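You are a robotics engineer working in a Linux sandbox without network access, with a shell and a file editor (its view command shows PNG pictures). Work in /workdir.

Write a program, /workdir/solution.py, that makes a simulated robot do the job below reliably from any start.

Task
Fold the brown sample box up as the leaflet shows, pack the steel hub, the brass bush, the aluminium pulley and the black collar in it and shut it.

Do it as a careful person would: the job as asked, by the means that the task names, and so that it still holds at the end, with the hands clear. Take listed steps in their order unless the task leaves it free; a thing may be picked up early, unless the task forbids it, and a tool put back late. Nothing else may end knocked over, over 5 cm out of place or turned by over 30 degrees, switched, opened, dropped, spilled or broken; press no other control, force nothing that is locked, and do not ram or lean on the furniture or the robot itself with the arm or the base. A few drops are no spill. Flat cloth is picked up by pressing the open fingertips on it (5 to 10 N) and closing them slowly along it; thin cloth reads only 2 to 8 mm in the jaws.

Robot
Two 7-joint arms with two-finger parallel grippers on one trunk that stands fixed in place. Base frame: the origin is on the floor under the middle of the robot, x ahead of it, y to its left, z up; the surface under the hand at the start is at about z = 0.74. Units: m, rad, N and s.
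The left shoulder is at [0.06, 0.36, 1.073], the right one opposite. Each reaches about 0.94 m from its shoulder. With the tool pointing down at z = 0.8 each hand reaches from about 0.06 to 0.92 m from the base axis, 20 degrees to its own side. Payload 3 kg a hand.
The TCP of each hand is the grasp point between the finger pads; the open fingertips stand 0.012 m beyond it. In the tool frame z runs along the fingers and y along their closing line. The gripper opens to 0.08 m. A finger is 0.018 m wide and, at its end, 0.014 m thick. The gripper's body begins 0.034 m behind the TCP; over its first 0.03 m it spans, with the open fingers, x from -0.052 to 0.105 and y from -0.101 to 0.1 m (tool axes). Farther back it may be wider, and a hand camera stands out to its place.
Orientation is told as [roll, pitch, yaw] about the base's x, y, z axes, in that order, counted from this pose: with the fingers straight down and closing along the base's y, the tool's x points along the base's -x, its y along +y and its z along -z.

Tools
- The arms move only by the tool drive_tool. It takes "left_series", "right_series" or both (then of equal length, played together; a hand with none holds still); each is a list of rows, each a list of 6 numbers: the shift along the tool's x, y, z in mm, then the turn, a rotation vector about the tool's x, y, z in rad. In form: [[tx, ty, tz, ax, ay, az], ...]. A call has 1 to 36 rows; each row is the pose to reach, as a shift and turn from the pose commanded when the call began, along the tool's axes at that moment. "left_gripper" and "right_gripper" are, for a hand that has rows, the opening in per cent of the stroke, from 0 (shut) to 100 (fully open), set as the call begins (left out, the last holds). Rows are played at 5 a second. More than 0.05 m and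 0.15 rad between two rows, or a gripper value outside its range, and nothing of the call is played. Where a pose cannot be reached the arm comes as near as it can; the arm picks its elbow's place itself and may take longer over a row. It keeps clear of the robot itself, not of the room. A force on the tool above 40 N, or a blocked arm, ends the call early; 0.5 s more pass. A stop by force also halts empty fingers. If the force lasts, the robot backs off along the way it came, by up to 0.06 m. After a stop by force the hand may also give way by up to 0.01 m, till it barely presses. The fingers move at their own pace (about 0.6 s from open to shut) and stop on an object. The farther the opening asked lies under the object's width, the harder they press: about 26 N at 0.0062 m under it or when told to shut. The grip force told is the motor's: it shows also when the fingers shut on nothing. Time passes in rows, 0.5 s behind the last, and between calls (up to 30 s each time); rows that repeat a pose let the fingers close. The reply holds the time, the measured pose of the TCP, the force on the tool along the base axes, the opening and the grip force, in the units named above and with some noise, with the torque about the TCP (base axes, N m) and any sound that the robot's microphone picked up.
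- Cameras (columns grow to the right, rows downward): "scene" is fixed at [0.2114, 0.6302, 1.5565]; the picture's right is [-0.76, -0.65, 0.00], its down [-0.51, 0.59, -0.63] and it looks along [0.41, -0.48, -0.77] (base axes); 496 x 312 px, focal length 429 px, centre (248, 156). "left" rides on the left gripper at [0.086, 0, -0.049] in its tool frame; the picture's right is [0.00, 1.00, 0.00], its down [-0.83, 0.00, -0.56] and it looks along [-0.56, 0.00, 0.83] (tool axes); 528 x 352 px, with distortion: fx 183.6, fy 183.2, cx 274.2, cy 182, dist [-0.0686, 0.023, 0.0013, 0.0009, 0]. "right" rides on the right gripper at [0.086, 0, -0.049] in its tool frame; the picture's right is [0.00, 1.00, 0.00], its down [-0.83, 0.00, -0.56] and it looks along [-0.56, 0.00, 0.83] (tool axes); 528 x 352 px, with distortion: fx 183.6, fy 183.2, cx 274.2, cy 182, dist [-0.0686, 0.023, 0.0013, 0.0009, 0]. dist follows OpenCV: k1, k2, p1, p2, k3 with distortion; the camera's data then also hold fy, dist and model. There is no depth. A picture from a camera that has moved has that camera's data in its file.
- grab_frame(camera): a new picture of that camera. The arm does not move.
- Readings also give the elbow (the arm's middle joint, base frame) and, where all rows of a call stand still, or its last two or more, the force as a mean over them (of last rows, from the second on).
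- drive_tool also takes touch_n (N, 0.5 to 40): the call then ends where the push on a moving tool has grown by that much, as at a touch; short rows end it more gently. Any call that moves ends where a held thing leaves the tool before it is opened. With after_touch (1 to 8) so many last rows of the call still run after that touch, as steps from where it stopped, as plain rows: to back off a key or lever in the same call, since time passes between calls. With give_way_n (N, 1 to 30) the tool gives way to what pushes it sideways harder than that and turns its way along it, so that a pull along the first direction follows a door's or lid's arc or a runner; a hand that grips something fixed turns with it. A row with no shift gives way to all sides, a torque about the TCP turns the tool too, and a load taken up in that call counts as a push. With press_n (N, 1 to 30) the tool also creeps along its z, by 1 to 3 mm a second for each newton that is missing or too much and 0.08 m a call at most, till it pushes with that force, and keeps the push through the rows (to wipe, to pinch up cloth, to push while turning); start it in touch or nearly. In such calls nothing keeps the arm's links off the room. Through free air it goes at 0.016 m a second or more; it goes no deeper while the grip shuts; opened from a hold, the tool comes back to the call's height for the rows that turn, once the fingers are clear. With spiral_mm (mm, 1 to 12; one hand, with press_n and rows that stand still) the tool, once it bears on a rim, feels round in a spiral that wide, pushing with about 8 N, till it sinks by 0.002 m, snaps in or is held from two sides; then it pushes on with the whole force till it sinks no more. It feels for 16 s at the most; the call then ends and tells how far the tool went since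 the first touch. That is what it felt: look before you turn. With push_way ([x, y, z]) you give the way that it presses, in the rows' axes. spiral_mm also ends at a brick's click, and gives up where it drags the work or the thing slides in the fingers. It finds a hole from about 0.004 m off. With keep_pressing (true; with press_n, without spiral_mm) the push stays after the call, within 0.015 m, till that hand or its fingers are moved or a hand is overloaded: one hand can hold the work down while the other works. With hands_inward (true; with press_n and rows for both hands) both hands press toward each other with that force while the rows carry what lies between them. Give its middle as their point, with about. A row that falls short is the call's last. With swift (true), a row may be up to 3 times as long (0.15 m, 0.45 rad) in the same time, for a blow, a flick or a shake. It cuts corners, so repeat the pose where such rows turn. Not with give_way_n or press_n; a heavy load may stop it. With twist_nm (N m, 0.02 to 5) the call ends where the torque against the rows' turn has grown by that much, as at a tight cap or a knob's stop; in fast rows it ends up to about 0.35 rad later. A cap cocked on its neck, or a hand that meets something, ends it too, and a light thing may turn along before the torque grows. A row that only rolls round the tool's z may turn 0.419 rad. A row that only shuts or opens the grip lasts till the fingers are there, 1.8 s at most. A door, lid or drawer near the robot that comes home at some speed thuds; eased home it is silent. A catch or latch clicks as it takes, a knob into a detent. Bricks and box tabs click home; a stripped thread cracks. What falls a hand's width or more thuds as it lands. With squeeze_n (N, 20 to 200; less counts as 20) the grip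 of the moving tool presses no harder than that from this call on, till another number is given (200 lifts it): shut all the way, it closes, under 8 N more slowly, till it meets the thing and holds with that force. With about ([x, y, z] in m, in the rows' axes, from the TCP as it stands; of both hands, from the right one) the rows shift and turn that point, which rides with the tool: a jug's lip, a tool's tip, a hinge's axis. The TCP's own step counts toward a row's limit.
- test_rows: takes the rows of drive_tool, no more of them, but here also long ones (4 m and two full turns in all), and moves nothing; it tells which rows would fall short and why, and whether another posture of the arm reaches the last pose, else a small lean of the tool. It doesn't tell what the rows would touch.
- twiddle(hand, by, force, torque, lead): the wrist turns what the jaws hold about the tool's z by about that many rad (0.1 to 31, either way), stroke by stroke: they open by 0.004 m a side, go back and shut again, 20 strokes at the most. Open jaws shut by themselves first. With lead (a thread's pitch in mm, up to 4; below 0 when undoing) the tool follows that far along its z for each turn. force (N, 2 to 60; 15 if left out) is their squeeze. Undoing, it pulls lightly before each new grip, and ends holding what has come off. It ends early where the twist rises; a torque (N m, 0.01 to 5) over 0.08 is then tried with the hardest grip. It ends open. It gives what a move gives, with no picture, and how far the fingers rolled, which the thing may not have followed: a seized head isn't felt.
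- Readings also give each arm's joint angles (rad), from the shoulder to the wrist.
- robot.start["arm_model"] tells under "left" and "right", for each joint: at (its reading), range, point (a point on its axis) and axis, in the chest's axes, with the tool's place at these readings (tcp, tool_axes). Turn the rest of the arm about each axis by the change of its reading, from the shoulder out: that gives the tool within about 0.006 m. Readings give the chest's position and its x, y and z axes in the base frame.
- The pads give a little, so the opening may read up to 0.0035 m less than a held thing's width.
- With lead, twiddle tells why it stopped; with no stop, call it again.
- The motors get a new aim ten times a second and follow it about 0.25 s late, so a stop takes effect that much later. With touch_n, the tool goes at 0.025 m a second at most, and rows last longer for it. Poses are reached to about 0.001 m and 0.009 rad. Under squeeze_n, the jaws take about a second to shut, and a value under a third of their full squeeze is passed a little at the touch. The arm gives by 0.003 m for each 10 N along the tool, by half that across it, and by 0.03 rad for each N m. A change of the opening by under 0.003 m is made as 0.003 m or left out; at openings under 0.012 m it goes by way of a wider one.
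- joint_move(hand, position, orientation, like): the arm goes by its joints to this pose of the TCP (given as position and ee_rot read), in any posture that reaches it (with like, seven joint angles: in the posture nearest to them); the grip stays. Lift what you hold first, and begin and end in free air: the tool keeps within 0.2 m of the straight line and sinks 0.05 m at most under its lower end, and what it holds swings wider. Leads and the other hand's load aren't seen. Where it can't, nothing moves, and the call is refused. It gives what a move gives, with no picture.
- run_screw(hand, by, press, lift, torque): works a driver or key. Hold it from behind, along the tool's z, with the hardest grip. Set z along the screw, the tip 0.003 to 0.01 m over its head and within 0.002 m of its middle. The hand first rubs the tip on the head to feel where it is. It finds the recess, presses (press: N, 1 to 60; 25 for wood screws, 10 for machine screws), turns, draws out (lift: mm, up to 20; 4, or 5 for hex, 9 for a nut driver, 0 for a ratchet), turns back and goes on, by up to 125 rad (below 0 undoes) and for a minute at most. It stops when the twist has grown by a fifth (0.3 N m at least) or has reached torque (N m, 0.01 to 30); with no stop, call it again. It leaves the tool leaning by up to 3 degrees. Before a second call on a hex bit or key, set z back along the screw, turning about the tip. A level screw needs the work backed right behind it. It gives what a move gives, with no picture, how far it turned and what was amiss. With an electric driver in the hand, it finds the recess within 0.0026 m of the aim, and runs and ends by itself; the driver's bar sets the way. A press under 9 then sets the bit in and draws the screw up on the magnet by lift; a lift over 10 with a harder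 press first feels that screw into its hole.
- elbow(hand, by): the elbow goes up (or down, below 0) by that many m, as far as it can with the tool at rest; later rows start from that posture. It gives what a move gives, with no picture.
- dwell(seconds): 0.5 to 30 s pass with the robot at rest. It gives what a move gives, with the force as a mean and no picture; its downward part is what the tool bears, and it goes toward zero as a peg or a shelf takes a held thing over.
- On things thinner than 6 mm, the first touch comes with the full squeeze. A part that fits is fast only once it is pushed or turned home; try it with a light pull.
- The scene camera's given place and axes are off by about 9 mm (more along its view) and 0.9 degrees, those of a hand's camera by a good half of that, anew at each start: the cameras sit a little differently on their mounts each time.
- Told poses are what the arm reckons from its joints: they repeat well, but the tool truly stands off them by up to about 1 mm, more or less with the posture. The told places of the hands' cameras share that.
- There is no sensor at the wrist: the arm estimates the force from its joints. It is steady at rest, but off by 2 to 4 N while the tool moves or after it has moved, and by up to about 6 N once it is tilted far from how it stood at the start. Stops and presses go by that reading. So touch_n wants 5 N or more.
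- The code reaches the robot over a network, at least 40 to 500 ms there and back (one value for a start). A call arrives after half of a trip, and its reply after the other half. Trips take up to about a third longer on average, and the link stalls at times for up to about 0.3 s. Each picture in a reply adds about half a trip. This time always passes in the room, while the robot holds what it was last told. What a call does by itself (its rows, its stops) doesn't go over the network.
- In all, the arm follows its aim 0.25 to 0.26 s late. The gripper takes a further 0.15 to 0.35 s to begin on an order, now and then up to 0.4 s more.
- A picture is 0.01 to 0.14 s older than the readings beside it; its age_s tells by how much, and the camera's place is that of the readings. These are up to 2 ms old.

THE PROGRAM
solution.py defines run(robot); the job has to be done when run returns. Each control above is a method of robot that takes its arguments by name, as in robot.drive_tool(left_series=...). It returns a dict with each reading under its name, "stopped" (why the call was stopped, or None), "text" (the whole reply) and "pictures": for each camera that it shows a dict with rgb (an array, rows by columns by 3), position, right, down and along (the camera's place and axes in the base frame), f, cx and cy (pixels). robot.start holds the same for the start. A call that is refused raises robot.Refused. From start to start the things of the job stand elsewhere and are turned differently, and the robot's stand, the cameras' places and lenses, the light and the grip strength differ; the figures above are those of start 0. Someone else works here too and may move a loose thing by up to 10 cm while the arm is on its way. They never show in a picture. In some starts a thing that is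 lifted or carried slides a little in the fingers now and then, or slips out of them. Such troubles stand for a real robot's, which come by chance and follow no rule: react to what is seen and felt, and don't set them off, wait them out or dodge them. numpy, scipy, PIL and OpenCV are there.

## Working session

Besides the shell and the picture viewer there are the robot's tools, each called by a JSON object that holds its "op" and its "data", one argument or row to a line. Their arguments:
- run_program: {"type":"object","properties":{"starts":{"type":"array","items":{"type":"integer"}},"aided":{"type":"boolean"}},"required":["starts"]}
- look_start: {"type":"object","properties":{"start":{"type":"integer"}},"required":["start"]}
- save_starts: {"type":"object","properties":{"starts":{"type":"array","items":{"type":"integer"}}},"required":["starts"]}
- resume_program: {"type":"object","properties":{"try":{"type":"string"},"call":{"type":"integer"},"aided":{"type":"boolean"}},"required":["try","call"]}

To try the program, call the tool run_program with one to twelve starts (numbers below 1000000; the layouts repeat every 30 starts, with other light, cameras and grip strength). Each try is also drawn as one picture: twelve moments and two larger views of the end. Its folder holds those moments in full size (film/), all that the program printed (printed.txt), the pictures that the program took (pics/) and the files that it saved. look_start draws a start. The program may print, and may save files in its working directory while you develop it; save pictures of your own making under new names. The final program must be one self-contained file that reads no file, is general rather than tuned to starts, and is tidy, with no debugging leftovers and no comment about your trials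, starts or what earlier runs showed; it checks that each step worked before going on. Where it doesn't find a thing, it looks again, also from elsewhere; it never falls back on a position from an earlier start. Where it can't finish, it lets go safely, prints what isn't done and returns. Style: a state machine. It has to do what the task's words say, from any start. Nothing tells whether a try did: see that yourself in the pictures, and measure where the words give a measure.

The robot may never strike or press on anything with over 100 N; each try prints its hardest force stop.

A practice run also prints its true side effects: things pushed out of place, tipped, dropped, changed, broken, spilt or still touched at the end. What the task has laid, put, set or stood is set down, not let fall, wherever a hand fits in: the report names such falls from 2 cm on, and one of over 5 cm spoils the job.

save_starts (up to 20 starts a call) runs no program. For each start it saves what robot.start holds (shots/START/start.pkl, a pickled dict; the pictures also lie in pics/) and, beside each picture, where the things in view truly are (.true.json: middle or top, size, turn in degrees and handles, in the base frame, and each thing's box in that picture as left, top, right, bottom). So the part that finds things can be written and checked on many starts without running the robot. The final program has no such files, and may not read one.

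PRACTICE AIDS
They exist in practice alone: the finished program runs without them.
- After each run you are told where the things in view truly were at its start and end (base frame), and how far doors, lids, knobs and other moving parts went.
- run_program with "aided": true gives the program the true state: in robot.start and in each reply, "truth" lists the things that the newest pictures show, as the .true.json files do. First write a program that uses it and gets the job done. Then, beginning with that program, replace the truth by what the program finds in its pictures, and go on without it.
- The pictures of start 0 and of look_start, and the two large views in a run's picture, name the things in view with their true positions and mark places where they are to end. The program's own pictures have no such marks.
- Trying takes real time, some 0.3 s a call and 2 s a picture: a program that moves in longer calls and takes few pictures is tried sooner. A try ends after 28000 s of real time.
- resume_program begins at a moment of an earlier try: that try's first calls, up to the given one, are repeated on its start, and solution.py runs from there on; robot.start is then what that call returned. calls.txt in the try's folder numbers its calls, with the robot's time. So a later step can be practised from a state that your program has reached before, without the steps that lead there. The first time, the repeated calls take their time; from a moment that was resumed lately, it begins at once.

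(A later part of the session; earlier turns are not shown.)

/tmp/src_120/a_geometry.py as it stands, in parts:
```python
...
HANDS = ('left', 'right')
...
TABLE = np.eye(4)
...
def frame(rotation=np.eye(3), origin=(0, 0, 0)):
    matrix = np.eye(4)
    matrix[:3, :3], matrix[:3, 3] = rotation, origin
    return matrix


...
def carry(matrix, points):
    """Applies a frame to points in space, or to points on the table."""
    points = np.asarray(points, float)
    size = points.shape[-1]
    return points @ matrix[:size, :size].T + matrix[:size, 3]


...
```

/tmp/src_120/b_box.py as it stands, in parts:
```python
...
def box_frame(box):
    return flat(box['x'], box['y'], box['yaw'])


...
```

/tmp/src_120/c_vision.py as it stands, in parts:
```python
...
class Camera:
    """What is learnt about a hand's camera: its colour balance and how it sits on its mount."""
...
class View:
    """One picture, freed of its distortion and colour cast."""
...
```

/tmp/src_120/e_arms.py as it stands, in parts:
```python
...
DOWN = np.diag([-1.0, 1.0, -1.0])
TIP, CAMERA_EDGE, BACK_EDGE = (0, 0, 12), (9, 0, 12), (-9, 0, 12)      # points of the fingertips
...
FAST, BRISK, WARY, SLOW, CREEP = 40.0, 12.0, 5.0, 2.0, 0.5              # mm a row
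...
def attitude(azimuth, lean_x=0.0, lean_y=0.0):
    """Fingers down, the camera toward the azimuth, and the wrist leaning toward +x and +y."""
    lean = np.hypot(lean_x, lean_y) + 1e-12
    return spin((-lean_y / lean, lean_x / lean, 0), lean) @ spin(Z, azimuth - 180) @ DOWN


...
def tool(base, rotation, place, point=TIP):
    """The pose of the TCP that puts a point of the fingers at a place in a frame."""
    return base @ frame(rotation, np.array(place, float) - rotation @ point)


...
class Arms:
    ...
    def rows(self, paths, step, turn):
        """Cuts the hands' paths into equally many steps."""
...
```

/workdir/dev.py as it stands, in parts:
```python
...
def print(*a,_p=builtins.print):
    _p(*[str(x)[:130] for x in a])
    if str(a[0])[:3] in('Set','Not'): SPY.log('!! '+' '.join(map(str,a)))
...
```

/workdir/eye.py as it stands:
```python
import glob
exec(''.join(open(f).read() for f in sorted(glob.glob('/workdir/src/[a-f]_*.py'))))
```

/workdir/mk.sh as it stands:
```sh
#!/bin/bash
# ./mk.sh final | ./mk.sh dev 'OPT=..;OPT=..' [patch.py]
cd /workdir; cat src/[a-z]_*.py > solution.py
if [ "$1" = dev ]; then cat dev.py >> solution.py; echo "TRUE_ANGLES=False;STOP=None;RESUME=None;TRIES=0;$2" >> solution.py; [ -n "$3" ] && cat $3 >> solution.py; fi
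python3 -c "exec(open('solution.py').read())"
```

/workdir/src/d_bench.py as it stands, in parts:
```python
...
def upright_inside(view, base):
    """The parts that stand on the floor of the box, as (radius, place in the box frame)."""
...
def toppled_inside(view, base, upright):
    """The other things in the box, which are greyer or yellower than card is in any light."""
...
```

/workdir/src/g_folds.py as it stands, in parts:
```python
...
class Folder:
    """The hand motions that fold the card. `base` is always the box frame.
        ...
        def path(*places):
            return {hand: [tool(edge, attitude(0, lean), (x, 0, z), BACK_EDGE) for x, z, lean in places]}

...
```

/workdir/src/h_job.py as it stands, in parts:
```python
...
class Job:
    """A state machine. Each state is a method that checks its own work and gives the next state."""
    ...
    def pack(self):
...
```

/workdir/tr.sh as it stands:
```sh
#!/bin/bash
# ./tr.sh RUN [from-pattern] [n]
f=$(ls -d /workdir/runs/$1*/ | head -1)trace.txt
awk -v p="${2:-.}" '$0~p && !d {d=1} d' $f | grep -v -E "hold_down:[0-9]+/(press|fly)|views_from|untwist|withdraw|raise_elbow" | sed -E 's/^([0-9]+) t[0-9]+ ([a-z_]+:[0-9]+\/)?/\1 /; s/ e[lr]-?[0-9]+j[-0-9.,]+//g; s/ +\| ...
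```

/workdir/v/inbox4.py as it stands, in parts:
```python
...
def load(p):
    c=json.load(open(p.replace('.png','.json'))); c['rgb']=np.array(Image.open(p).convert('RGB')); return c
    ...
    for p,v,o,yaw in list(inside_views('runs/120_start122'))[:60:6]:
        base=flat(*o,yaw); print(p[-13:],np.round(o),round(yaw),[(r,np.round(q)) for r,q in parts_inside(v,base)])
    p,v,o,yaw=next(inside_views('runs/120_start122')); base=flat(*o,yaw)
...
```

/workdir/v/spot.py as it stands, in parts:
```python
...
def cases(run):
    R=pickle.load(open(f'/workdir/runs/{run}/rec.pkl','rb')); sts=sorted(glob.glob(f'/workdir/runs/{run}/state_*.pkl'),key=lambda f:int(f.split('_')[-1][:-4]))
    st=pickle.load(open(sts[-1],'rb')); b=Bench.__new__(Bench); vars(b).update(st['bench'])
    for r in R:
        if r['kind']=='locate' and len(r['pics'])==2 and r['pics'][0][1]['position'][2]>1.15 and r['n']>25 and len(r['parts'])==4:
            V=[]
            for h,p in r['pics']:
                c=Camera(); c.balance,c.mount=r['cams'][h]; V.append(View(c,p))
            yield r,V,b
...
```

{"op": "resume_program", "data": {
  "try": "115_start53",
  "call": 346,
  "aided": true
}}

```text
start 53: the program ran to its end; ended at 1135 s after 134 calls; force stops 0; side effects: none; picture: runs/122_start53/film.png
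truly, at the start (base frame, m): brown sample box middle [0.538, 0.368, 0.741], turned 136.0 degrees; steel hub middle [0.425, -0.051, 0.75], turned -98.0 degrees; brown sample box inside top [0.537, 0.366, 0.743], turned 136.0 degrees; brass bush middle [0.492, -0.075, 0.75], turned -26.0 degrees; aluminium pulley middle [0.563, -0.062, 0.75], turned 84.0 degrees; black collar middle [0.729, -0.018, 0.748], turned -111.0 degrees; brown sample box back wall middle [0.468, 0.295, 0.741], turned to -0.0 degrees (shut 90.0, open 0.0); brown sample box right back ear middle [0.389, 0.371, 0.741], turned to 0.0 degrees (shut 90.0, open 0.0); brown sample box right side middle [0.458, 0.444, 0.741], turned to 0.0 degrees (shut 90.0, open 0.0); brown sample box lid middle [0.402, 0.226, 0.741], turned to 0.0 degrees (shut 90.0, open 0.0); brown sample box right lid wing middle [0.328, 0.293, 0.741], turned to 0.0 degrees (shut 90.0, open 0.0); brown sample box left back ear middle [0.549, 0.219, 0.741], turned to 0.0 degrees (shut 90.0, open 0.0); brown sample box front wall middle [0.608, 0.44, 0.741], turned to -0.0 degrees (shut 90.0, open 0.0); brown sample box left side middle [0.618, 0.291, 0.741], turned to 0.0 degrees (shut 90.0, open 0.0); brown sample box right front ear middle [0.529, 0.518, 0.741], turned to -0.0 degrees (shut 90.0, open 0.0); brown sample box wall top middle [0.626, 0.46, 0.741], turned to -0.0 degrees (shut 90.0, open 0.0)
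truly, at the end (base frame, m): brown sample box middle [0.505, 0.038, 0.742], turned -21.0 degrees; steel hub middle [0.365, -0.252, 0.75], turned -99.0 degrees; brown sample box inside top [0.506, 0.04, 0.743], turned -21.0 degrees; brass bush middle [0.612, -0.167, 0.75], turned -19.0 degrees; aluminium pulley middle [0.668, -0.112, 0.75], turned 84.0 degrees; black collar middle [0.729, -0.018, 0.748], turned -111.0 degrees; brown sample box wall top middle [0.479, -0.03, 0.79], turned to 80.3 degrees (shut 90.0, open 0.0); brown sample box front wall middle [0.478, -0.033, 0.766], turned to 89.5 degrees (shut 90.0, open 0.0); brown sample box inner wall middle [0.48, -0.027, 0.767], turned to 98.7 degrees (shut 90.0, open 0.0); brown sample box right front ear middle [0.533, -0.051, 0.766], turned to 89.6 degrees (shut 90.0, open 0.0); brown sample box left front ear middle [0.425, -0.01, 0.766], turned to 89.6 degrees (shut 90.0, open 0.0); brown sample box lid flap middle [0.606, 0.307, 0.742], turned to 0.0 degrees (shut 90.0, open 0.0); brown sample box lid middle [0.574, 0.222, 0.741], turned to 0.0 degrees (shut 90.0, open 0.0); brown sample box right side middle [0.586, 0.008, 0.766], turned to 88.8 degrees (shut 90.0, open 0.0); brown sample box left side middle [0.424, 0.069, 0.766], turned to 88.8 degrees (shut 90.0, open 0.0); brown sample box right lid wing middle [0.669, 0.189, 0.742], turned to 0.1 degrees (shut 90.0, open 0.0)
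truly, parts that move: brown sample box back wall turns from 90 (shut) to 0 (open) degrees: -0 at the start, -0.3 to 7.5 on the way, -0 at the end; brown sample box right back ear turns from 90 (shut) to 0 (open) degrees: 0 at the start, 0 to 83.6 on the way, 82.8 at the end; brown sample box right side turns from 90 (shut) to 0 (open) degrees: 0 at the start, 0 to 88.8 on the way, 88.8 at the end; brown sample box lid turns from 90 (shut) to 0 (open) degrees: 0 at the start, -0.4 to 11.2 on the way, 0 at the end; brown sample box right lid wing turns from 90 (shut) to 0 (open) degrees: 0 at the start, 0 to 0.1 on the way, 0.1 at the end; brown sample box left back ear turns from 90 (shut) to 0 (open) degrees: 0 at the start, 0 to 84 on the way, 83.3 at the end; brown sample box front wall turns from 90 (shut) to 0 (open) degrees: -0 at the start, -0 to 91.8 on the way, 89.5 at the end; brown sample box left side turns from 90 (shut) to 0 (open) degrees: 0 at the start, 0 to 88.8 on the way, 88.8 at the end
[346] == lock_front Ls83 Rs84 Lf85 Rf84 Lb84 Rb84 F30 Top28
Setback while locking the inner wall: cut on purpose
[363] == lock_front Ls83 Rs83 Lf85 Rf84 Lb84 Rb84 F49 Top30
Setback while locking the inner wall: cut on purpose
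[385] == lock_front Ls82 Rs83 Lf85 Rf84 Lb84 Rb84 F52 Top30 In14
Setback while locking the inner wall: cut on purpose
[406] == lock_front Ls85 Rs85 Lf85 Rf84 Lb84 Rb83 F46 Top34 In62 B2 Lid5
[480] == fold_wings Ls89 Rs89 Lf90 Rf90 Lb83 Rb83 F90 Top80 In99
The box is folded, packed and shut.
[480] end Ls89 Rs89 Lf90 Rf90 Lb83 Rb83 F90 Top80 In99 clicks2 [ -28.3 -321.2   10. ] [ 172.7 -154.3   10. ] [205.6 -83.1  10. ] [
```

```bash
cd /workdir && ./tr.sh 122_start53 "== lock_front" 150 150 | grep -v -E "rise:|look err|fly:" | sed -E 's/ L\([^)]*\)F\(([^)]*)\)w80/ LF(\1)/; s/STOP stopped in//'
```

```text
# [346] == lock_front Ls83 Rs84 Lf85 Rf84 Lb84 Rb84 F30 Top28
# [349] roll 30 27 0
356 roll_front:1206 LF(-5,-1,18) R(0.2,-196.7,57.4)F(4,-0,1)w48
357 roll_front:1207 LF(-4,-1,18) R(-1.3,-72.5,71.9)F(1,-3,1)w47 | Lf103 Rf105 F92 Top58 In9 B2 
!! Setback while locking the inner wall: cut on purpose
# [363] == lock_front Ls83 Rs83 Lf85 Rf84 Lb84 Rb84 F49 Top30
# [370] roll 48 27 0
377 roll_front:1206 LF(-6,0,18) R(0.3,-178.9,75.4)F(1,-0,2)w48
378 roll_front:1207 LF(-5,1,17) R(0.2,-74.4,72.3)F(0,-5,4)w46 | Lf99 Rf99 F92 Top54 In12 B3 
379 roll_front:1208 LF(-4,1,17) R(-0.3,-65.9,55.6)F(2,-3,8)w47 | Top53 In36 B-0 
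!! Setback while locking the inner wall: cut on purpose
# [385] == lock_front Ls82 Rs83 Lf85 Rf84 Lb84 Rb84 F52 Top30 In14
# [388] roll 50 31 20
395 roll_front:1206 LF(-7,1,18) R(-1.2,-161.3,77.5)F(1,1,1)w48
396 roll_front:1207 LF(-6,1,17) R(-0.1,-67.6,58.6)F(3,-3,4)w47 | Lf99 Rf98 F91 Top53 In31 
397 roll_front:1208 LF(-6,1,17) R(0.2,-64.3,46.1)F(3,0,9)w47 | Lf96 Rf96 Top44 In63 
398 roll_front:1209 LF(-6,1,17) R(-0.0,-61.8,39.5)F(3,2,4)w48 | Lf94 Rf94 Top51 In64 
399 roll_front:1210 LF(-6,1,17) R(-0.1,-58.6,38.4)F(3,-1,4)w37 | Top56 
400 roll_front:1211 LF(-6,1,17) R(-0.4,-59.0,23.7)F(4,-4,9)w38 | Ls86 Lf93 Rf93 In82 
!! Setback while locking the inner wall: cut on purpose
# [406] == lock_front Ls85 Rs85 Lf85 Rf84 Lb84 Rb83 F46 Top34 In62 B2 Lid5
# [412] spots 0 4 1 2
414 drag:1672 LF(0,0,1) R(-24.0,-168.9,448.6)F(2,0,-1)w80
415 press:752 LF(-1,2,-0) R(-23.9,-168.9,448.6)F(2,0,-1)w80
416 press:754 LF(0,2,5) R(-23.9,-168.9,448.6)F(2,0,-1)w80
417 press:760 LF(-4,2,14) R(-24.2,-169.1,448.7)F(2,0,-1)w80
418 press:760 LF(-5,2,16) R(-24.3,-169.1,448.7)F(2,0,-1)w80
419 press:760 LF(-6,2,19) R(-24.4,-169.2,448.8)F(2,0,-1)w80
420 drag:1674 L(-3.8,288.9,3.0)F(1,-6,19)w79 R(-9.6,-237.9,448.6)F(2,0,-1)w80 | Fl-0 
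421 drag:1674 L(-5.0,289.1,3.0)F(2,-7,17)w79 R(-5.3,-256.9,448.6)F(2,0,-0)w80
# [429] roll 42 31 45
436 roll_front:1202 LF(-6,-2,17) R(-0.8,-102.9,51.0)F(-1,-1,2)w48 | Lf86 Rf86 F66 Top35 In47 
437 roll_front:1203 LF(-6,-1,16) R(-0.6,-58.4,51.1)F(2,-3,2)w48 | Lf89 Rf89 F88 In48 
438 roll_front:1204 LF(-6,0,16) R(-0.6,-63.1,47.0)F(1,1,3)w37 | Rf90 Top40 In54 
439 roll_front:1210 LF(-6,0,16) R(0.4,-58.8,38.7)F(1,-2,4)w37 | Lf94 Rf94 F91 Top47 In73 
440 roll_front:1211 LF(-5,0,16) R(0.6,-58.8,24.0)F(1,-2,7)w37 | Lf93 Rf93 In90 
441 roll_front:1213 LF(-5,0,16) R(0.6,-63.1,21.3)F(3,-1,5)w29 | Lf92 Rf92 Top50 In98 
442 roll_front:1213 LF(1,1,2) R(-0.3,-67.6,20.0)F(1,0,2)w22 | Lf90 Rf90 F89 Top54 In105   row 4 (right hand): the he
443 roll_front:1213 LF(1,1,2) R(0.2,-66.8,19.9)F(1,-2,2)w22 | Lf90 Rf90 F90 Top53 
444 roll_front:1213 LF(-1,1,3) R(-0.3,-69.5,19.3)F(2,2,1)w17 | Lf90 Rf90 In112 
445 press_front:1233 LF(-1,1,2) R(0.0,-69.6,14.1)F(3,1,4)w17 | In115 
446 press_front:1234 LF(-1,1,2) R(-0.0,-73.2,12.3)F(3,2,4)w9.0g21 | Top57 In122   row 4 (right hand): the held thing 
447 press_front:1234 LF(-0,1,2) R(-0.3,-71.1,12.3)F(2,2,2)w13.0g2 | Top55 In119 
448 pressed_home:1225 LF(-0,1,2) R(-0.3,-70.8,9.7)F(2,1,8)w13.0g2
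449 pressed_home:1225 LF(-1,1,2) R(-0.3,-70.8,9.7)F(3,1,11)w13.3g2
450 pressed_home:1225 LF(-0,1,2) R(-0.4,-70.5,9.5)F(2,-1,18)w13.6g3 | Top57 In116 
451 pressed_home:1225 LF(-1,1,2) R(-0.0,-70.4,8.7)F(1,-2,23)w14.3g4 | Top62 In111 
452 grip:741 LF(-0,1,2) R(0.4,-72.8,8.3)F(1,-4,23)w9.3g21 | Top66 In114 
453 press_front:1239 LF(-1,1,3) R(-0.0,-73.3,8.5)F(2,1,6)w9.3g22
454 grip:741 LF(0,1,3) R(-0.3,-70.9,9.2)F(2,1,5)w13.9g1 | Top59 
455 pressed_home:1225 LF(0,0,3) R(-0.2,-70.9,9.2)F(1,1,7)w13.9g2
456 pressed_home:1225 LF(0,0,3) R(-0.3,-70.7,9.1)F(0,-1,12)w14.3g2 | Top60 
457 pressed_home:1225 LF(0,0,3) R(-0.3,-70.4,8.8)F(-0,-2,16)w14.9g3 | Top63 In109 
458 pressed_home:1225 LF(0,0,3) R(-0.1,-70.4,8.5)F(-1,-1,21)w15.2g4 | Top67 In106 
459 pressed_home:1225 LF(0,0,3) R(-0.1,-70.2,8.0)F(-2,-3,26)w15.5g5 | Top72 In100 
460 pressed_home:1225 LF(0,0,3) R(-0.1,-70.2,8.0)F(-2,-4,30)w15.5g5
461 press_front:1233 LF(0,-1,3) R(-0.4,-69.6,13.7)F(1,2,0)w15.5g2 | Top63 In108 Lid1 
462 press_front:1234 LF(0,-1,3) R(0.0,-71.5,12.1)F(1,3,2)w12.4g2 | In113 
463 pressed_home:1225 LF(0,0,3) R(0.4,-71.5,8.8)F(2,1,6)w12.7g2
464 pressed_home:1225 LF(-0,-0,3) R(0.2,-71.5,8.6)F(1,-1,12)w13.0g3 | Top65 In110 
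465 pressed_home:1225 LF(-0,-0,2) R(0.3,-71.3,8.2)F(0,-2,17)w13.3g4 | Top68 In106 
466 pressed_home:1225 LF(0,-0,2) R(0.2,-71.3,8.1)F(-0,-4,23)w13.6g3 | Top70 In105 
467 grip:741 LF(-0,-0,2) R(0.0,-72.8,7.8)F(-0,-3,21)w9.3g21 | Top74 In107 
468 press_front:1239 LF(-0,-0,3) R(-0.2,-73.0,7.7)F(2,2,3)w9.3g21
469 grip:741 LF(-1,1,2) R(0.4,-72.1,8.0)F(2,3,1)w13.3g0 | Top72 
470 pressed_home:1225 LF(-1,1,2) R(0.4,-72.0,8.1)F(2,3,1)w13.3g0
471 pressed_home:1225 LF(-1,1,2) R(0.4,-71.4,8.2)F(1,1,8)w13.3g0
472 pressed_home:1225 LF(-1,1,2) R(0.3,-71.4,7.9)F(1,2,12)w13.3g0 | Top73 In105 
473 pressed_home:1225 LF(-1,1,2) R(0.4,-70.8,7.2)F(-0,0,17)w13.6g1 | Top80 In99 heard: click, click
474 press_front:1243 LF(-0,0,2) R(0.2,-72.0,13.4)F(0,4,-0)w18
# [480] == fold_wings Ls89 Rs89 Lf90 Rf90 Lb83 Rb83 F90 Top80 In99
# [480] end Ls89 Rs89 Lf90 Rf90 Lb83 Rb83 F90 Top80 In99 clicks2 [ -28.3 -321.2   10. ] [ 172.7 -154.3   10. ] [205.6 -83.1  10. ] [229.5  26.4   8. ]
```

```bash
cd /workdir; cat v/mock.py | head -60; ls runs/115_start53/*.pkl
```

```text
import sys,glob,json,io,contextlib; sys.path.insert(0,'/workdir'); sys.path.insert(0,'/workdir/v')
exec(''.join(open(f).read() for f in sorted(glob.glob('/workdir/src/[a-z]_*.py'))))
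np.set_printoptions(precision=0,suppress=True,linewidth=200)
class Mock(Arms):
    def __init__(s): s.aim={h:None for h in HANDS}; s.rec=[]; s.reading={'stopped':None}; s.clicks=0
    def pose(s,h): return s.aim[h]
    def force(s,h): return 30*(np.array([s.aim[h][0,0],s.aim[h][1,0],0])+Z)
    def width(s,h): return 9
    def grip_force(s,h): return 0
    def wait(s,t): pass
    def raise_elbow(s,h): pass
    def is_twisted(s): return False
    def play(s,paths,step=0,turn=0,jaws=None,rest=0,**o):
        poses=s.rows({h:p if isinstance(p,list) else [p] for h,p in paths.items()},30,12)
        for k in range(len(next(iter(poses.values())))):
            for h,p in poses.items(): s.aim[h]=p[k]
            s.rec.append(dict(s.aim))
def record(name,yaw,**angles):
    """poses in the box frame"""
    M=Mock(); J=Job.__new__(Job); J.arms=M; J.folder=Folder(M); J.box=new_box(0,0,yaw); J.box.update(angles)
    J.view=lambda h:None; b=J.base
    M.aim={h:tool(b,attitude(a),p) for h,(a,p) in {'left':(90,(0,260,170)),'right':(-90,(0,-120,170))}.items()}
    globals()['locate']=lambda v,box,c=():(box,1); globals()['overlap']=lambda *a:0
    J.lay=lambda *a:None
    def verify(*a): J.look(); raise StopIteration
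    J.verify=verify
    try: getattr(J,name)()
    except StopIteration: pass
    inv=np.linalg.inv(b); return {h:np.array([inv@r[h] for r in M.rec]) for h in HANDS}
S_=lambda *v:{'left side':v[0],'right side':v[1]}
STEPS=dict(Ls=('fold_sides',{}),Rs=('fold_sides',S_(22,0)),cl=('fold_sides',S_(22,22)),cr=('fold_sides',S_(86,22)),Ef=('fold_ears',S_(85,85)),Eb=('fold_ears',{**S_(85,85),'left front ear':85,'right front ear':85}),
  F=('fold_front',{}),lock=('lock_front',dict(front=32,top=28)),Lw=('fold_wings',{}),Rw=('fold_wings',{'left wing':90}),Fl=('fold_flap',{}),B=('fold_back',{}),shut=('shut',dict(back=43,flap=58)))
REC={k:record(n,-30,**a) for k,(n,a) in STEPS.items()}
BODY=np.array([(x,y,z,1) for x,y,z in [(105,20,-34),(105,-20,-34),(105,0,-75),(32,100,-34),(32,-100,-34),(-32,100,-34),(-32,-100,-34),(-52,0,-34),(0,54,12),(0,-54,12),(65,0,-180),(-65,0,-180),(0,65,-180),(0,-65,-180)]],float)
def leaflet(s):
    for c in ('scene','left','right'):
        t=json.load(open(f'/workdir/shots/{s}/pics/000_{c}.true.json')); t=t if isinstance(t,list) else t.get('things',t)
        for x in t:
            if x['name']=='leaflet': return flat(1000*x['centre'][0],1000*x['centre'][1],x['yaw']+90)
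def leaf_gap(L,p):
    q=carry(np.linalg.inv(L),p); dx=(-96.5+0.5*np.minimum(q[...,2],265)-q[...,0])*0.9; dy=np.abs(q[...,1])-210
    return np.where((dx>0)&(dy>0),np.hypot(dx,dy),np.maximum(dx,dy))
def chains(h,P):
    z=P[:,:3,2]; W=P[:,:3,3]-210*z; s=np.array([*SHOULDER[h],333.]); u=s-W; u[:,2]=0; u-=z*(u*z).sum(1,keepdims=True); u/=np.linalg.norm(u,axis=1,keepdims=True); C=W+88*u
    v=s-W; v-=z*(v*z).sum(1,keepdims=True); far=719-np.linalg.norm(W+88*v/np.linalg.norm(v,axis=1,keepdims=True)-s,axis=1)
    L=np.linalg.norm(C-s,axis=1,keepdims=True); Lc=np.minimum(L,719); t=(326.6**2-392.8**2+Lc*Lc)/(2*Lc); e=(C-s)/L; n=Z-e*e[:,2:]; n/=np.linalg.norm(n,axis=1,keepdims=True)
    return W,C,s+t*e+np.sqrt(np.maximum(326.6**2-t*t,0))*n,far,L[:,0]-215
def line(a,b,n): return a[:,None]+(b-a)[:,None]*np.linspace(0,1,n)[:,None]
def margins(k,pose):
    B=flat(*pose); P={h:B@REC[k][h] for h in HANDS}; ch={h:chains(h,P[h]) for h in HANDS}; o={}
    o['far']=min(ch[h][3].min() for h in HANDS); o['near']=min(ch[h][4].min() for h in HANDS)
    g=[]
    for h in HANDS:
        Q=P[OTHER[h]]; W,C,E=ch[h][:3]; fore=line(C,C+0.5*(E-C),5)
        at=lambda *p:(Q@np.array([*p,1.]))[:,:3]
        for pts,r in ((line(at(0,-66,-75),at(0,66,-75),5),147),(line(at(0,0,-110),at(0,0,-182),3),175)):
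            g.append(np.linalg.norm(fore[:,:,None]-pts[:,None],axis=-1).min()-r)
    o['arm']=min(g); o['pts']=np.concatenate([(P[h]@BODY.T)[:,:3].transpose(0,2,1).reshape(-1,3) for h in HANDS])
    return o
if __name__=='__main__':
runs/115_start53/rec.pkl
runs/115_start53/state_0.pkl
runs/115_start53/state_181.pkl
runs/115_start53/state_24.pkl
runs/115_start53/state_269.pkl
runs/115_start53/state_314.pkl
runs/115_start53/state_346.pkl
runs/115_start53/state_378.pkl
runs/115_start53/state_434.pkl
runs/115_start53/state_519.pkl
runs/115_start53/state_570.pkl
runs/115_start53/state_600.pkl
runs/115_start53/state_723.pkl
```

```bash
cd /workdir && cat > v/mockpack.py <<'E'
import sys,glob,pickle; sys.path.insert(0,'/workdir')
exec(''.join(open(f).read() for f in sorted(glob.glob('/workdir/src/[a-z]_*.py'))))
np.set_printoptions(precision=0,suppress=True,linewidth=200)
class Mock(Arms):
    def __init__(s): s.aim={h:frame(DOWN,(400,0,300)) for h in HANDS}; s.rec=[]; s.reading={'stopped':None}; s.clicks=0
    def pose(s,h): return s.aim[h]
    def width(s,h): return 40
    def raise_elbow(s,h): pass
    def play(s,paths,step=FAST,turn=7,jaws=None,rest=0,**o):
        poses=s.rows({h:p if isinstance(p,list) else [p] for h,p in paths.items()},step,turn)
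        for h,p in poses.items():
            s.aim[h]=p[-1]
            if h=='right': s.rec.append(p)
for run in ('115_start53','107_start16','115_start33','110_start59'):
    R=pickle.load(open(f'runs/{run}/rec.pkl','rb')); seen=set(); rs=[]
    for r in R:
        if r['kind']=='part' and r['floor'] and r['n'] not in seen: seen.add(r['n']); rs.append(r)
    J=Job.__new__(Job); J.arms=M=Mock(); J.folder=Folder(M); it=iter(rs); cur={}
    def look(*a):
        cur.update(next(it)); J.box=cur['true']
    def views_from(p):
        c=Camera(); c.balance,c.mount=cur['cams']['right']; return [View(c,cur['pics'][0][1])]
    def find_parts(): return [q[:2] for q in cur['parts'].values() if (np.abs(carry(np.linalg.inv(J.base),q[:2]))>80).any()]
    def take(place,others):
        M.aim['right']=tool(TABLE,attitude(240),(*place,16)); M.rec.append(None); return 24,0
    J.look,J.views_from,J.find_parts,J.take=look,views_from,find_parts,take
    J.draw_inward=lambda p:print('draw',p); J.park=lambda p,*a:p; J.busy_map=lambda:None
    try: print(run,len(rs),J.pack())
    except (StopIteration,Setback) as e: print(run,len(rs),'end',repr(e))
    if run=='115_start53':
        for k,p in enumerate(M.rec):
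            if p is None: print([(carry(np.linalg.inv(J.base)@q[-1],TIP).round().tolist(),len(q)) for q in M.rec[k+1:k+6]])
    if run=='107_start16':
        cur.update(rs[-1]); v,=views_from(0); b=box_frame(cur['true']); u=upright_inside(v,b); print(u,toppled_inside(v,b,u),{k:carry(np.linalg.inv(b),q[:2]) for k,q in cur['parts'].items()})
E
python3 v/mockpack.py && sed -i 's/parts_inside(v,base)/toppled_inside(v,base,upright_inside(v,base))/' v/inbox4.py && python3 v/inbox4.py | head -9
```

```text
115_start53 5 shut
[([7.0, -146.0, 67.0], 5), ([7.0, -109.0, 67.0], 1), ([-39.0, -29.0, 43.0], 15), ([-39.0, -29.0, 30.0], 3), ([-39.0, -29.0, 7.0], 29)]
[([7.0, -146.0, 67.0], 5), ([7.0, -109.0, 67.0], 1), ([32.0, -29.0, 43.0], 14), ([32.0, -29.0, 30.0], 3), ([32.0, -29.0, 7.0], 29)]
[([181.0, 48.0, 67.0], 5), ([181.0, 30.0, 67.0], 1), ([117.0, 30.0, 67.0], 2), ([-37.0, 27.0, 43.0], 18), ([-37.0, 27.0, 30.0], 3)]
[([211.0, 235.0, 67.0], 5), ([211.0, 30.0, 67.0], 6), ([117.0, 30.0, 67.0], 3), ([35.0, 27.0, 43.0], 12), ([35.0, 27.0, 30.0], 3)]
draw [74. 30.]
draw [74. 30.]
draw [74. 29.]
107_start16 5 end StopIteration()
[(24, array([-36., -30.])), (20, array([-35.,  27.])), (24, array([ 37., -29.]))] [(20, array([74., 29.]))] {'steel hub': array([ 37., -30.]), 'brass bush': array([74., 29.]), 'aluminium pulley': array([-36., -31.]), 'black collar': array([-35.,  27.])}
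115_start33 7 shut
110_start59 2 shut
596_right.png [ 412. -130.] -25 []
670_right.png [ 412. -131.] -25 []
751_right.png [ 413. -130.] -25 []
829_right.png [ 410. -131.] -24 []
905_right.png [ 411. -131.] -24 []
985_right.png [ 414. -132.] -24 []
064_right.png [ 411. -132.] -25 []
157_right.png [ 412. -132.] -25 []
230_right.png [ 411. -132.] -25 []
```

```bash
cd /workdir && ./mk.sh final && awk 'length>120{print FNR": "length}' solution.py; grep -n "parts_inside\|sprung_back" solution.py; rm -rf /tmp/src_123 && cp -r src /tmp/src_123 && cp solution.py /tmp/solution_123.py && md5sum solution.py
```

```text
2483b700d435c3371dd55bcaa5d785aa  solution.py
```

{"op": "run_program", "data": {
  "starts": [152,144,141,150,154,156,157,158,160,161,162,163],
  "aided": false
}}

```text
start 152: the program ran to its end; ended at 1582 s after 664 calls; force stops 0; side effects: none; picture: runs/123_start152/film.png
truly, at the start (base frame, m): brown sample box middle [0.477, 0.178, 0.741], turned -12.0 degrees; steel hub middle [0.376, -0.114, 0.75], turned 135.0 degrees; brown sample box inside top [0.478, 0.18, 0.743], turned -12.0 degrees; brass bush middle [0.52, -0.146, 0.75], turned 39.0 degrees; aluminium pulley middle [0.689, -0.07, 0.75], turned 175.0 degrees; black collar middle [0.48, -0.245, 0.748], turned 100.0 degrees; brown sample box back wall middle [0.499, 0.277, 0.741], turned to -0.0 degrees (shut 90.0, open 0.0); brown sample box left side middle [0.369, 0.202, 0.741], turned to 0.0 degrees (shut 90.0, open 0.0); brown sample box right side middle [0.586, 0.155, 0.741], turned to 0.0 degrees (shut 90.0, open 0.0); brown sample box left back ear middle [0.391, 0.3, 0.741], turned to 0.0 degrees (shut 90.0, open 0.0); brown sample box right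 back ear middle [0.607, 0.253, 0.741], turned to 0.0 degrees (shut 90.0, open 0.0); brown sample box front wall middle [0.456, 0.08, 0.741], turned to -0.0 degrees (shut 90.0, open 0.0); brown sample box lid middle [0.519, 0.37, 0.741], turned to 0.0 degrees (shut 90.0, open 0.0); brown sample box wall top middle [0.45, 0.053, 0.741], turned to -0.0 degrees (shut 90.0, open 0.0); brown sample box left front ear middle [0.348, 0.102, 0.741], turned to -0.0 degrees (shut 90.0, open 0.0); brown sample box right front ear middle [0.564, 0.055, 0.741], turned to -0.0 degrees (shut 90.0, open 0.0)
truly, at the end (base frame, m): brown sample box left lid wing middle [0.337, -0.097, 0.771], turned to 93.0 degrees (shut 90.0, open 0.0); brown sample box right lid wing middle [0.484, -0.165, 0.771], turned to 95.4 degrees (shut 90.0, open 0.0); brown sample box left side middle [0.331, -0.097, 0.766], turned to 89.2 degrees (shut 90.0, open 0.0); brown sample box right side middle [0.489, -0.17, 0.766], turned to 89.2 degrees (shut 90.0, open 0.0); brown sample box lid middle [0.412, -0.129, 0.789], turned to 91.0 degrees (shut 90.0, open 0.0); brown sample box back wall middle [0.442, -0.064, 0.766], turned to 89.2 degrees (shut 90.0, open 0.0); brown sample box wall top middle [0.379, -0.201, 0.79], turned to 79.8 degrees (shut 90.0, open 0.0); brown sample box inner wall middle [0.381, -0.197, 0.767], turned to 99.2 degrees (shut 90.0, open 0.0); brown sample box front wall middle [0.378, -0.203, 0.766], turned to 89.5 degrees (shut 90.0, open 0.0)
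truly, parts that move: brown sample box back wall turns from 90 (shut) to 0 (open) degrees: -0 at the start, -1 to 90.5 on the way, 89.2 at the end; brown sample box left side turns from 90 (shut) to 0 (open) degrees: 0 at the start, 0 to 143.3 on the way, 89.2 at the end; brown sample box right side turns from 90 (shut) to 0 (open) degrees: 0 at the start, 0 to 143.1 on the way, 89.2 at the end; brown sample box left back ear turns from 90 (shut) to 0 (open) degrees: 0 at the start, -15.9 to 142.2 on the way, 89.5 at the end; brown sample box right back ear turns from 90 (shut) to 0 (open) degrees: 0 at the start, -14.7 to 141.8 on the way, 89.5 at the end; brown sample box front wall turns from 90 (shut) to 0 (open) degrees: -0 at the start, -0 to 92.2 on the way, 89.5 at the end; brown sample box lid turns from 90 (shut) to 0 (open) degrees: 0 at the start, -0.3 to 91 on the way, 91 at the end; brown sample box wall top turns from 90 (shut) to 0 (open) degrees: -0 at the start, -0.2 to 80.3 on the way, 79.8 at the end
The box is folded, packed and shut.

start 144: the program ran to its end; ended at 1983 s after 869 calls; force stops 0; side effects: none; picture: runs/123_start144/film.png
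truly, at the start (base frame, m): brown sample box middle [0.494, 0.268, 0.741], turned 144.0 degrees; steel hub middle [0.589, -0.207, 0.75], turned -152.0 degrees; brown sample box inside top [0.493, 0.266, 0.743], turned 144.0 degrees; brass bush middle [0.423, -0.154, 0.75], turned -126.0 degrees; aluminium pulley middle [0.794, -0.14, 0.75], turned -90.0 degrees; black collar middle [0.513, -0.145, 0.748], turned 125.0 degrees; brown sample box left side middle [0.584, 0.203, 0.741], turned to -0.0 degrees (shut 90.0, open 0.0); brown sample box front wall middle [0.553, 0.35, 0.741], turned to -0.0 degrees (shut 90.0, open 0.0); brown sample box back wall middle [0.436, 0.186, 0.741], turned to -0.0 degrees (shut 90.0, open 0.0); brown sample box wall top middle [0.569, 0.372, 0.741], turned to -0.0 degrees (shut 90.0, open 0.0); brown sample box left front ear middle [0.644, 0.287, 0.741], turned to -0.0 degrees (shut 90.0, open 0.0); brown sample box left back ear middle [0.526, 0.122, 0.741], turned to 0.0 degrees (shut 90.0, open 0.0); brown sample box right side middle [0.404, 0.332, 0.741], turned to 0.0 degrees (shut 90.0, open 0.0); brown sample box inner wall middle [0.584, 0.394, 0.741], turned to 0.0 degrees (shut 90.0, open 0.0); brown sample box right front ear middle [0.464, 0.415, 0.741], turned to -0.0 degrees (shut 90.0, open 0.0); brown sample box right back ear middle [0.346, 0.251, 0.741], turned to 0.0 degrees (shut 90.0, open 0.0)
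truly, at the end (base frame, m): brown sample box right lid wing middle [0.498, -0.151, 0.771], turned to 93.4 degrees (shut 90.0, open 0.0); brown sample box left lid wing middle [0.353, -0.076, 0.771], turned to 90.9 degrees (shut 90.0, open 0.0); brown sample box right side middle [0.501, -0.157, 0.766], turned to 89.2 degrees (shut 90.0, open 0.0); brown sample box left side middle [0.347, -0.077, 0.766], turned to 89.2 degrees (shut 90.0, open 0.0); brown sample box lid middle [0.427, -0.111, 0.789], turned to 92.8 degrees (shut 90.0, open 0.0); brown sample box back wall middle [0.46, -0.048, 0.766], turned to 87.4 degrees (shut 90.0, open 0.0); brown sample box wall top middle [0.39, -0.183, 0.79], turned to 81.1 degrees (shut 90.0, open 0.0); brown sample box lid flap middle [0.394, -0.175, 0.769], turned to 86.8 degrees (shut 90.0, open 0.0); brown sample box inner wall middle [0.392, -0.179, 0.767], turned to 97.9 degrees (shut 90.0, open 0.0); brown sample box front wall middle [0.389, -0.185, 0.766], turned to 89.5 degrees (shut 90.0, open 0.0)
truly, parts that move: brown sample box left side turns from 90 (shut) to 0 (open) degrees: -0 at the start, -0 to 145.4 on the way, 89.2 at the end; brown sample box front wall turns from 90 (shut) to 0 (open) degrees: -0 at the start, -0 to 91.1 on the way, 89.5 at the end; brown sample box back wall turns from 90 (shut) to 0 (open) degrees: -0 at the start, -1 to 90.5 on the way, 87.4 at the end; brown sample box wall top turns from 90 (shut) to 0 (open) degrees: -0 at the start, -0.2 to 84 on the way, 81.1 at the end; brown sample box left front ear turns from 90 (shut) to 0 (open) degrees: -0 at the start, -21 to 143.6 on the way, 89.6 at the end; brown sample box left back ear turns from 90 (shut) to 0 (open)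 degrees: 0 at the start, -21.4 to 141.3 on the way, 89.4 at the end; brown sample box right side turns from 90 (shut) to 0 (open) degrees: 0 at the start, 0 to 143.1 on the way, 89.2 at the end; brown sample box inner wall turns from 90 (shut) to 0 (open) degrees: 0 at the start, 0 to 109.9 on the way, 97.9 at the end
Setback while locking the inner wall: the front stands at 49 degrees
The box is folded, packed and shut.

start 141: the program ran to its end; ended at 1873 s after 704 calls; force stops 0; side effects: none; picture: runs/123_start141/film.png
truly, at the start (base frame, m): brown sample box middle [0.443, 0.296, 0.741], turned -15.0 degrees; steel hub middle [0.357, 0.052, 0.75], turned -46.0 degrees; brown sample box inside top [0.444, 0.298, 0.743], turned -15.0 degrees; brass bush middle [0.611, -0.062, 0.75], turned -125.0 degrees; aluminium pulley middle [0.57, 0.036, 0.75], turned 108.0 degrees; black collar middle [0.392, -0.105, 0.748], turned 160.0 degrees; brown sample box front wall middle [0.417, 0.199, 0.741], turned to -0.0 degrees (shut 90.0, open 0.0); brown sample box inner wall middle [0.403, 0.147, 0.741], turned to 0.0 degrees (shut 90.0, open 0.0); brown sample box wall top middle [0.41, 0.173, 0.741], turned to -0.0 degrees (shut 90.0, open 0.0); brown sample box left side middle [0.336, 0.325, 0.741], turned to 0.0 degrees (shut 90.0, open 0.0); brown sample box right side middle [0.55, 0.268, 0.741], turned to 0.0 degrees (shut 90.0, open 0.0); brown sample box right front ear middle [0.524, 0.169, 0.741], turned to -0.0 degrees (shut 90.0, open 0.0); brown sample box back wall middle [0.469, 0.394, 0.741], turned to -0.0 degrees (shut 90.0, open 0.0); brown sample box left front ear middle [0.31, 0.226, 0.741], turned to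 -0.0 degrees (shut 90.0, open 0.0); brown sample box left back ear middle [0.362, 0.422, 0.741], turned to 0.0 degrees (shut 90.0, open 0.0); brown sample box right back ear middle [0.576, 0.365, 0.741], turned to 0.0 degrees (shut 90.0, open 0.0)
truly, at the end (base frame, m): brown sample box right lid wing middle [0.481, -0.163, 0.771], turned to 93.4 degrees (shut 90.0, open 0.0); brown sample box left lid wing middle [0.335, -0.091, 0.771], turned to 91.4 degrees (shut 90.0, open 0.0); brown sample box right side middle [0.485, -0.169, 0.766], turned to 89.2 degrees (shut 90.0, open 0.0); brown sample box left side middle [0.329, -0.093, 0.766], turned to 89.2 degrees (shut 90.0, open 0.0); brown sample box lid middle [0.41, -0.124, 0.789], turned to 92.8 degrees (shut 90.0, open 0.0); brown sample box back wall middle [0.441, -0.061, 0.766], turned to 87.5 degrees (shut 90.0, open 0.0); brown sample box wall top middle [0.375, -0.197, 0.79], turned to 79.7 degrees (shut 90.0, open 0.0); brown sample box inner wall middle [0.376, -0.193, 0.767], turned to 99.3 degrees (shut 90.0, open 0.0); brown sample box front wall middle [0.373, -0.2, 0.766], turned to 89.5 degrees (shut 90.0, open 0.0)
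truly, parts that move: brown sample box front wall turns from 90 (shut) to 0 (open) degrees: -0 at the start, -0 to 92.1 on the way, 89.5 at the end; brown sample box inner wall turns from 90 (shut) to 0 (open) degrees: 0 at the start, 0 to 119.4 on the way, 99.3 at the end; brown sample box wall top turns from 90 (shut) to 0 (open) degrees: -0 at the start, -0.2 to 79.7 on the way, 79.7 at the end; brown sample box left side turns from 90 (shut) to 0 (open) degrees: 0 at the start, 0 to 143.1 on the way, 89.2 at the end; brown sample box right side turns from 90 (shut) to 0 (open) degrees: 0 at the start, 0 to 143 on the way, 89.2 at the end; brown sample box right front ear turns from 90 (shut) to 0 (open) degrees: -0 at the start, -14.3 to 142.9 on the way, 89.6 at the end; brown sample box back wall turns from 90 (shut) to 0 (open) degrees: -0 at the start, -1 to 90.5 on the way, 87.5 at the end; brown sample box left front ear turns from 90 (shut) to 0 (open) degrees: -0 at the start, -14.6 to 144.5 on the way, 89.6 at the end
The box is folded, packed and shut.

start 150: the program ran to its end; ended at 1773 s after 766 calls; force stops 1, the hardest at 40 N; side effects: none; picture: runs/123_start150/film.png
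truly, at the start (base frame, m): brown sample box middle [0.58, 0.112, 0.741], turned -21.0 degrees; steel hub middle [0.698, -0.069, 0.75], turned 51.0 degrees; brown sample box inside top [0.58, 0.113, 0.743], turned -21.0 degrees; brass bush middle [0.492, -0.191, 0.75], turned 28.0 degrees; aluminium pulley middle [0.496, -0.099, 0.75], turned 89.0 degrees; black collar middle [0.604, -0.171, 0.748], turned 42.0 degrees; brown sample box back wall middle [0.616, 0.206, 0.741], turned to -0.0 degrees (shut 90.0, open 0.0); brown sample box left side middle [0.476, 0.151, 0.741], turned to 0.0 degrees (shut 90.0, open 0.0); brown sample box left back ear middle [0.512, 0.245, 0.741], turned to 0.0 degrees (shut 90.0, open 0.0); brown sample box right side middle [0.683, 0.072, 0.741], turned to 0.0 degrees (shut 90.0, open 0.0); brown sample box right back ear middle [0.719, 0.166, 0.741], turned to 0.0 degrees (shut 90.0, open 0.0); brown sample box lid middle [0.65, 0.295, 0.741], turned to 0.0 degrees (shut 90.0, open 0.0); brown sample box front wall middle [0.544, 0.017, 0.741], turned to -0.0 degrees (shut 90.0, open 0.0); brown sample box left lid wing middle [0.557, 0.334, 0.741], turned to 0.0 degrees (shut 90.0, open 0.0); brown sample box wall top middle [0.534, -0.008, 0.741], turned to -0.0 degrees (shut 90.0, open 0.0); brown sample box left front ear middle [0.44, 0.055, 0.741], turned to -0.0 degrees (shut 90.0, open 0.0)
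truly, at the end (base frame, m): brown sample box left lid wing middle [0.484, -0.092, 0.771], turned to 94.7 degrees (shut 90.0, open 0.0); brown sample box right lid wing middle [0.625, -0.17, 0.771], turned to 93.7 degrees (shut 90.0, open 0.0); brown sample box left side middle [0.477, -0.092, 0.766], turned to 89.3 degrees (shut 90.0, open 0.0); brown sample box right side middle [0.629, -0.176, 0.766], turned to 89.3 degrees (shut 90.0, open 0.0); brown sample box lid middle [0.556, -0.128, 0.789], turned to 92.6 degrees (shut 90.0, open 0.0); brown sample box back wall middle [0.59, -0.066, 0.766], turned to 87.8 degrees (shut 90.0, open 0.0); brown sample box wall top middle [0.517, -0.199, 0.79], turned to 78.9 degrees (shut 90.0, open 0.0); brown sample box inner wall middle [0.519, -0.195, 0.767], turned to 100.1 degrees (shut 90.0, open 0.0); brown sample box front wall middle [0.515, -0.202, 0.766], turned to 89.5 degrees (shut 90.0, open 0.0)
truly, parts that move: brown sample box back wall turns from 90 (shut) to 0 (open) degrees: -0 at the start, -0.9 to 90.5 on the way, 87.8 at the end; brown sample box left side turns from 90 (shut) to 0 (open) degrees: 0 at the start, 0 to 144.5 on the way, 89.3 at the end; brown sample box left back ear turns from 90 (shut) to 0 (open) degrees: 0 at the start, -19.1 to 140.3 on the way, 89.4 at the end; brown sample box right side turns from 90 (shut) to 0 (open) degrees: 0 at the start, 0 to 142.2 on the way, 89.3 at the end; brown sample box right back ear turns from 90 (shut) to 0 (open) degrees: 0 at the start, -12.8 to 142.4 on the way, 89.4 at the end; brown sample box lid turns from 90 (shut) to 0 (open) degrees: 0 at the start, -0.3 to 92.6 on the way, 92.6 at the end; brown sample box front wall turns from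 90 (shut) to 0 (open) degrees: -0 at the start, -0 to 91.5 on the way, 89.5 at the end; brown sample box left lid wing turns from 90 (shut) to 0 (open) degrees: 0 at the start, 0 to 158.7 on the way, 94.7 at the end
Setback while laying the blank ready: stopped in row 6 (right hand): the held thing left the tool; the commanded pose is now the measured one
Setback while folding the sides up: the edge of the card was not felt
The box is folded, packed and shut.

start 154: the program ran to its end; ended at 1667 s after 726 calls; force stops 0; side effects: none; picture: runs/123_start154/film.png
truly, at the start (base frame, m): brown sample box middle [0.51, 0.124, 0.741], turned -28.0 degrees; steel hub middle [0.645, -0.054, 0.75], turned 148.0 degrees; brown sample box inside top [0.511, 0.126, 0.743], turned -28.0 degrees; brass bush middle [0.529, -0.131, 0.75], turned -128.0 degrees; aluminium pulley middle [0.455, -0.132, 0.75], turned -108.0 degrees; black collar middle [0.297, -0.079, 0.748], turned 157.0 degrees; brown sample box back wall middle [0.557, 0.213, 0.741], turned to -0.0 degrees (shut 90.0, open 0.0); brown sample box lid middle [0.602, 0.298, 0.741], turned to 0.0 degrees (shut 90.0, open 0.0); brown sample box left back ear middle [0.459, 0.264, 0.741], turned to 0.0 degrees (shut 90.0, open 0.0); brown sample box left lid wing middle [0.514, 0.347, 0.741], turned to 0.0 degrees (shut 90.0, open 0.0); brown sample box right back ear middle [0.655, 0.161, 0.741], turned to 0.0 degrees (shut 90.0, open 0.0); brown sample box right lid wing middle [0.692, 0.254, 0.741], turned to 0.0 degrees (shut 90.0, open 0.0); brown sample box lid flap middle [0.644, 0.378, 0.741], turned to 0.0 degrees (shut 90.0, open 0.0); brown sample box left side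 middle [0.412, 0.176, 0.741], turned to 0.0 degrees (shut 90.0, open 0.0); brown sample box right side middle [0.608, 0.072, 0.741], turned to 0.0 degrees (shut 90.0, open 0.0); brown sample box front wall middle [0.463, 0.035, 0.741], turned to -0.0 degrees (shut 90.0, open 0.0)
truly, at the end (base frame, m): brown sample box inside top [0.405, -0.13, 0.743], turned -26.0 degrees; brown sample box right lid wing middle [0.479, -0.163, 0.771], turned to 93.0 degrees (shut 90.0, open 0.0); brown sample box left lid wing middle [0.333, -0.092, 0.771], turned to 93.1 degrees (shut 90.0, open 0.0); brown sample box right side middle [0.482, -0.169, 0.766], turned to 89.2 degrees (shut 90.0, open 0.0); brown sample box left side middle [0.326, -0.093, 0.766], turned to 89.2 degrees (shut 90.0, open 0.0); brown sample box lid middle [0.407, -0.125, 0.789], turned to 92.7 degrees (shut 90.0, open 0.0); brown sample box back wall middle [0.438, -0.061, 0.766], turned to 87.4 degrees (shut 90.0, open 0.0); brown sample box wall top middle [0.372, -0.197, 0.79], turned to 79.6 degrees (shut 90.0, open 0.0); brown sample box inner wall middle [0.374, -0.194, 0.767], turned to 99.4 degrees (shut 90.0, open 0.0); brown sample box front wall middle [0.371, -0.2, 0.766], turned to 89.5 degrees (shut 90.0, open 0.0); leaflet middle [0.852, 0.084, 0.873], turned -88.0 degrees
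truly, parts that move: brown sample box back wall turns from 90 (shut) to 0 (open) degrees: -0 at the start, -1 to 90.5 on the way, 87.4 at the end; brown sample box lid turns from 90 (shut) to 0 (open) degrees: 0 at the start, -0.3 to 92.7 on the way, 92.7 at the end; brown sample box left back ear turns from 90 (shut) to 0 (open) degrees: 0 at the start, -16 to 139.6 on the way, 89.4 at the end; brown sample box left lid wing turns from 90 (shut) to 0 (open) degrees: 0 at the start, 0 to 156.6 on the way, 93.1 at the end; brown sample box right back ear turns from 90 (shut) to 0 (open) degrees: 0 at the start, -16.3 to 141.1 on the way, 89.4 at the end; brown sample box right lid wing turns from 90 (shut) to 0 (open) degrees: 0 at the start, 0 to 156.5 on the way, 93 at the end; brown sample box lid flap turns from 90 (shut) to 0 (open) degrees: 0 at the start, 0 to 100.2 on the way, 87 at the end; brown sample box left side turns from 90 (shut) to 0 (open) degrees: 0 at the start, 0 to 143.3 on the way, 89.2 at the end
Setback while folding the sides up: the edge of the card was not felt
The box is folded, packed and shut.

start 156: the program ran to its end; ended at 2160 s after 801 calls; force stops 1, the hardest at 40 N; side effects: none; picture: runs/123_start156/film.png
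truly, at the start (base frame, m): brown sample box middle [0.568, 0.298, 0.741], turned 168.0 degrees; steel hub middle [0.537, -0.09, 0.75], turned 76.0 degrees; brown sample box inside top [0.568, 0.296, 0.743], turned 168.0 degrees; brass bush middle [0.825, -0.072, 0.75], turned 110.0 degrees; aluminium pulley middle [0.708, -0.077, 0.75], turned 73.0 degrees; black collar middle [0.642, -0.183, 0.748], turned -103.0 degrees; brown sample box front wall middle [0.588, 0.397, 0.741], turned to -0.0 degrees (shut 90.0, open 0.0); brown sample box wall top middle [0.594, 0.424, 0.741], turned to -0.0 degrees (shut 90.0, open 0.0); brown sample box right front ear middle [0.481, 0.421, 0.741], turned to -0.0 degrees (shut 90.0, open 0.0); brown sample box inner wall middle [0.599, 0.45, 0.741], turned to 0.0 degrees (shut 90.0, open 0.0); brown sample box right side middle [0.46, 0.32, 0.741], turned to 0.0 degrees (shut 90.0, open 0.0); brown sample box left front ear middle [0.697, 0.376, 0.741], turned to -0.0 degrees (shut 90.0, open 0.0); brown sample box left side middle [0.677, 0.276, 0.741], turned to 0.0 degrees (shut 90.0, open 0.0); brown sample box back wall middle [0.548, 0.199, 0.741], turned to -0.0 degrees (shut 90.0, open 0.0); brown sample box lid flap middle [0.51, 0.017, 0.741], turned to 0.0 degrees (shut 90.0, open 0.0); brown sample box right back ear middle [0.44, 0.222, 0.741], turned to 0.0 degrees (shut 90.0, open 0.0)
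truly, at the end (base frame, m): brown sample box left lid wing middle [0.449, -0.058, 0.77], turned to 93.4 degrees (shut 90.0, open 0.0); brown sample box right lid wing middle [0.6, -0.118, 0.77], turned to 93.6 degrees (shut 90.0, open 0.0); brown sample box left side middle [0.442, -0.059, 0.766], turned to 89.3 degrees (shut 90.0, open 0.0); brown sample box right side middle [0.604, -0.124, 0.766], turned to 89.3 degrees (shut 90.0, open 0.0); brown sample box lid middle [0.526, -0.085, 0.789], turned to 92.9 degrees (shut 90.0, open 0.0); brown sample box back wall middle [0.552, -0.02, 0.766], turned to 87.6 degrees (shut 90.0, open 0.0); brown sample box wall top middle [0.496, -0.16, 0.79], turned to 78.2 degrees (shut 90.0, open 0.0); brown sample box inner wall middle [0.497, -0.156, 0.767], turned to 100.8 degrees (shut 90.0, open 0.0); brown sample box front wall middle [0.495, -0.163, 0.766], turned to 89.5 degrees (shut 90.0, open 0.0); leaflet middle [0.891, 0.212, 0.873], turned -91.0 degrees
truly, parts that move: brown sample box front wall turns from 90 (shut) to 0 (open) degrees: -0 at the start, -0.2 to 92.3 on the way, 89.5 at the end; brown sample box wall top turns from 90 (shut) to 0 (open) degrees: -0 at the start, -0.2 to 79.9 on the way, 78.2 at the end; brown sample box right front ear turns from 90 (shut) to 0 (open) degrees: -0 at the start, -15.4 to 138.9 on the way, 89.6 at the end; brown sample box inner wall turns from 90 (shut) to 0 (open) degrees: 0 at the start, 0 to 119.3 on the way, 100.8 at the end; brown sample box right side turns from 90 (shut) to 0 (open) degrees: 0 at the start, 0 to 143.4 on the way, 89.3 at the end; brown sample box left front ear turns from 90 (shut) to 0 (open) degrees: -0 at the start, -13.8 to 142.1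 on the way, 89.6 at the end; brown sample box left side turns from 90 (shut) to 0 (open) degrees: 0 at the start, 0 to 142.8 on the way, 89.3 at the end; brown sample box back wall turns from 90 (shut) to 0 (open) degrees: -0 at the start, -1 to 90.5 on the way, 87.6 at the end
The box is folded, packed and shut.

start 157: the program ran to its end; ended at 1638 s after 714 calls; force stops 1, the hardest at 40 N; side effects: none; picture: runs/123_start157/film.png
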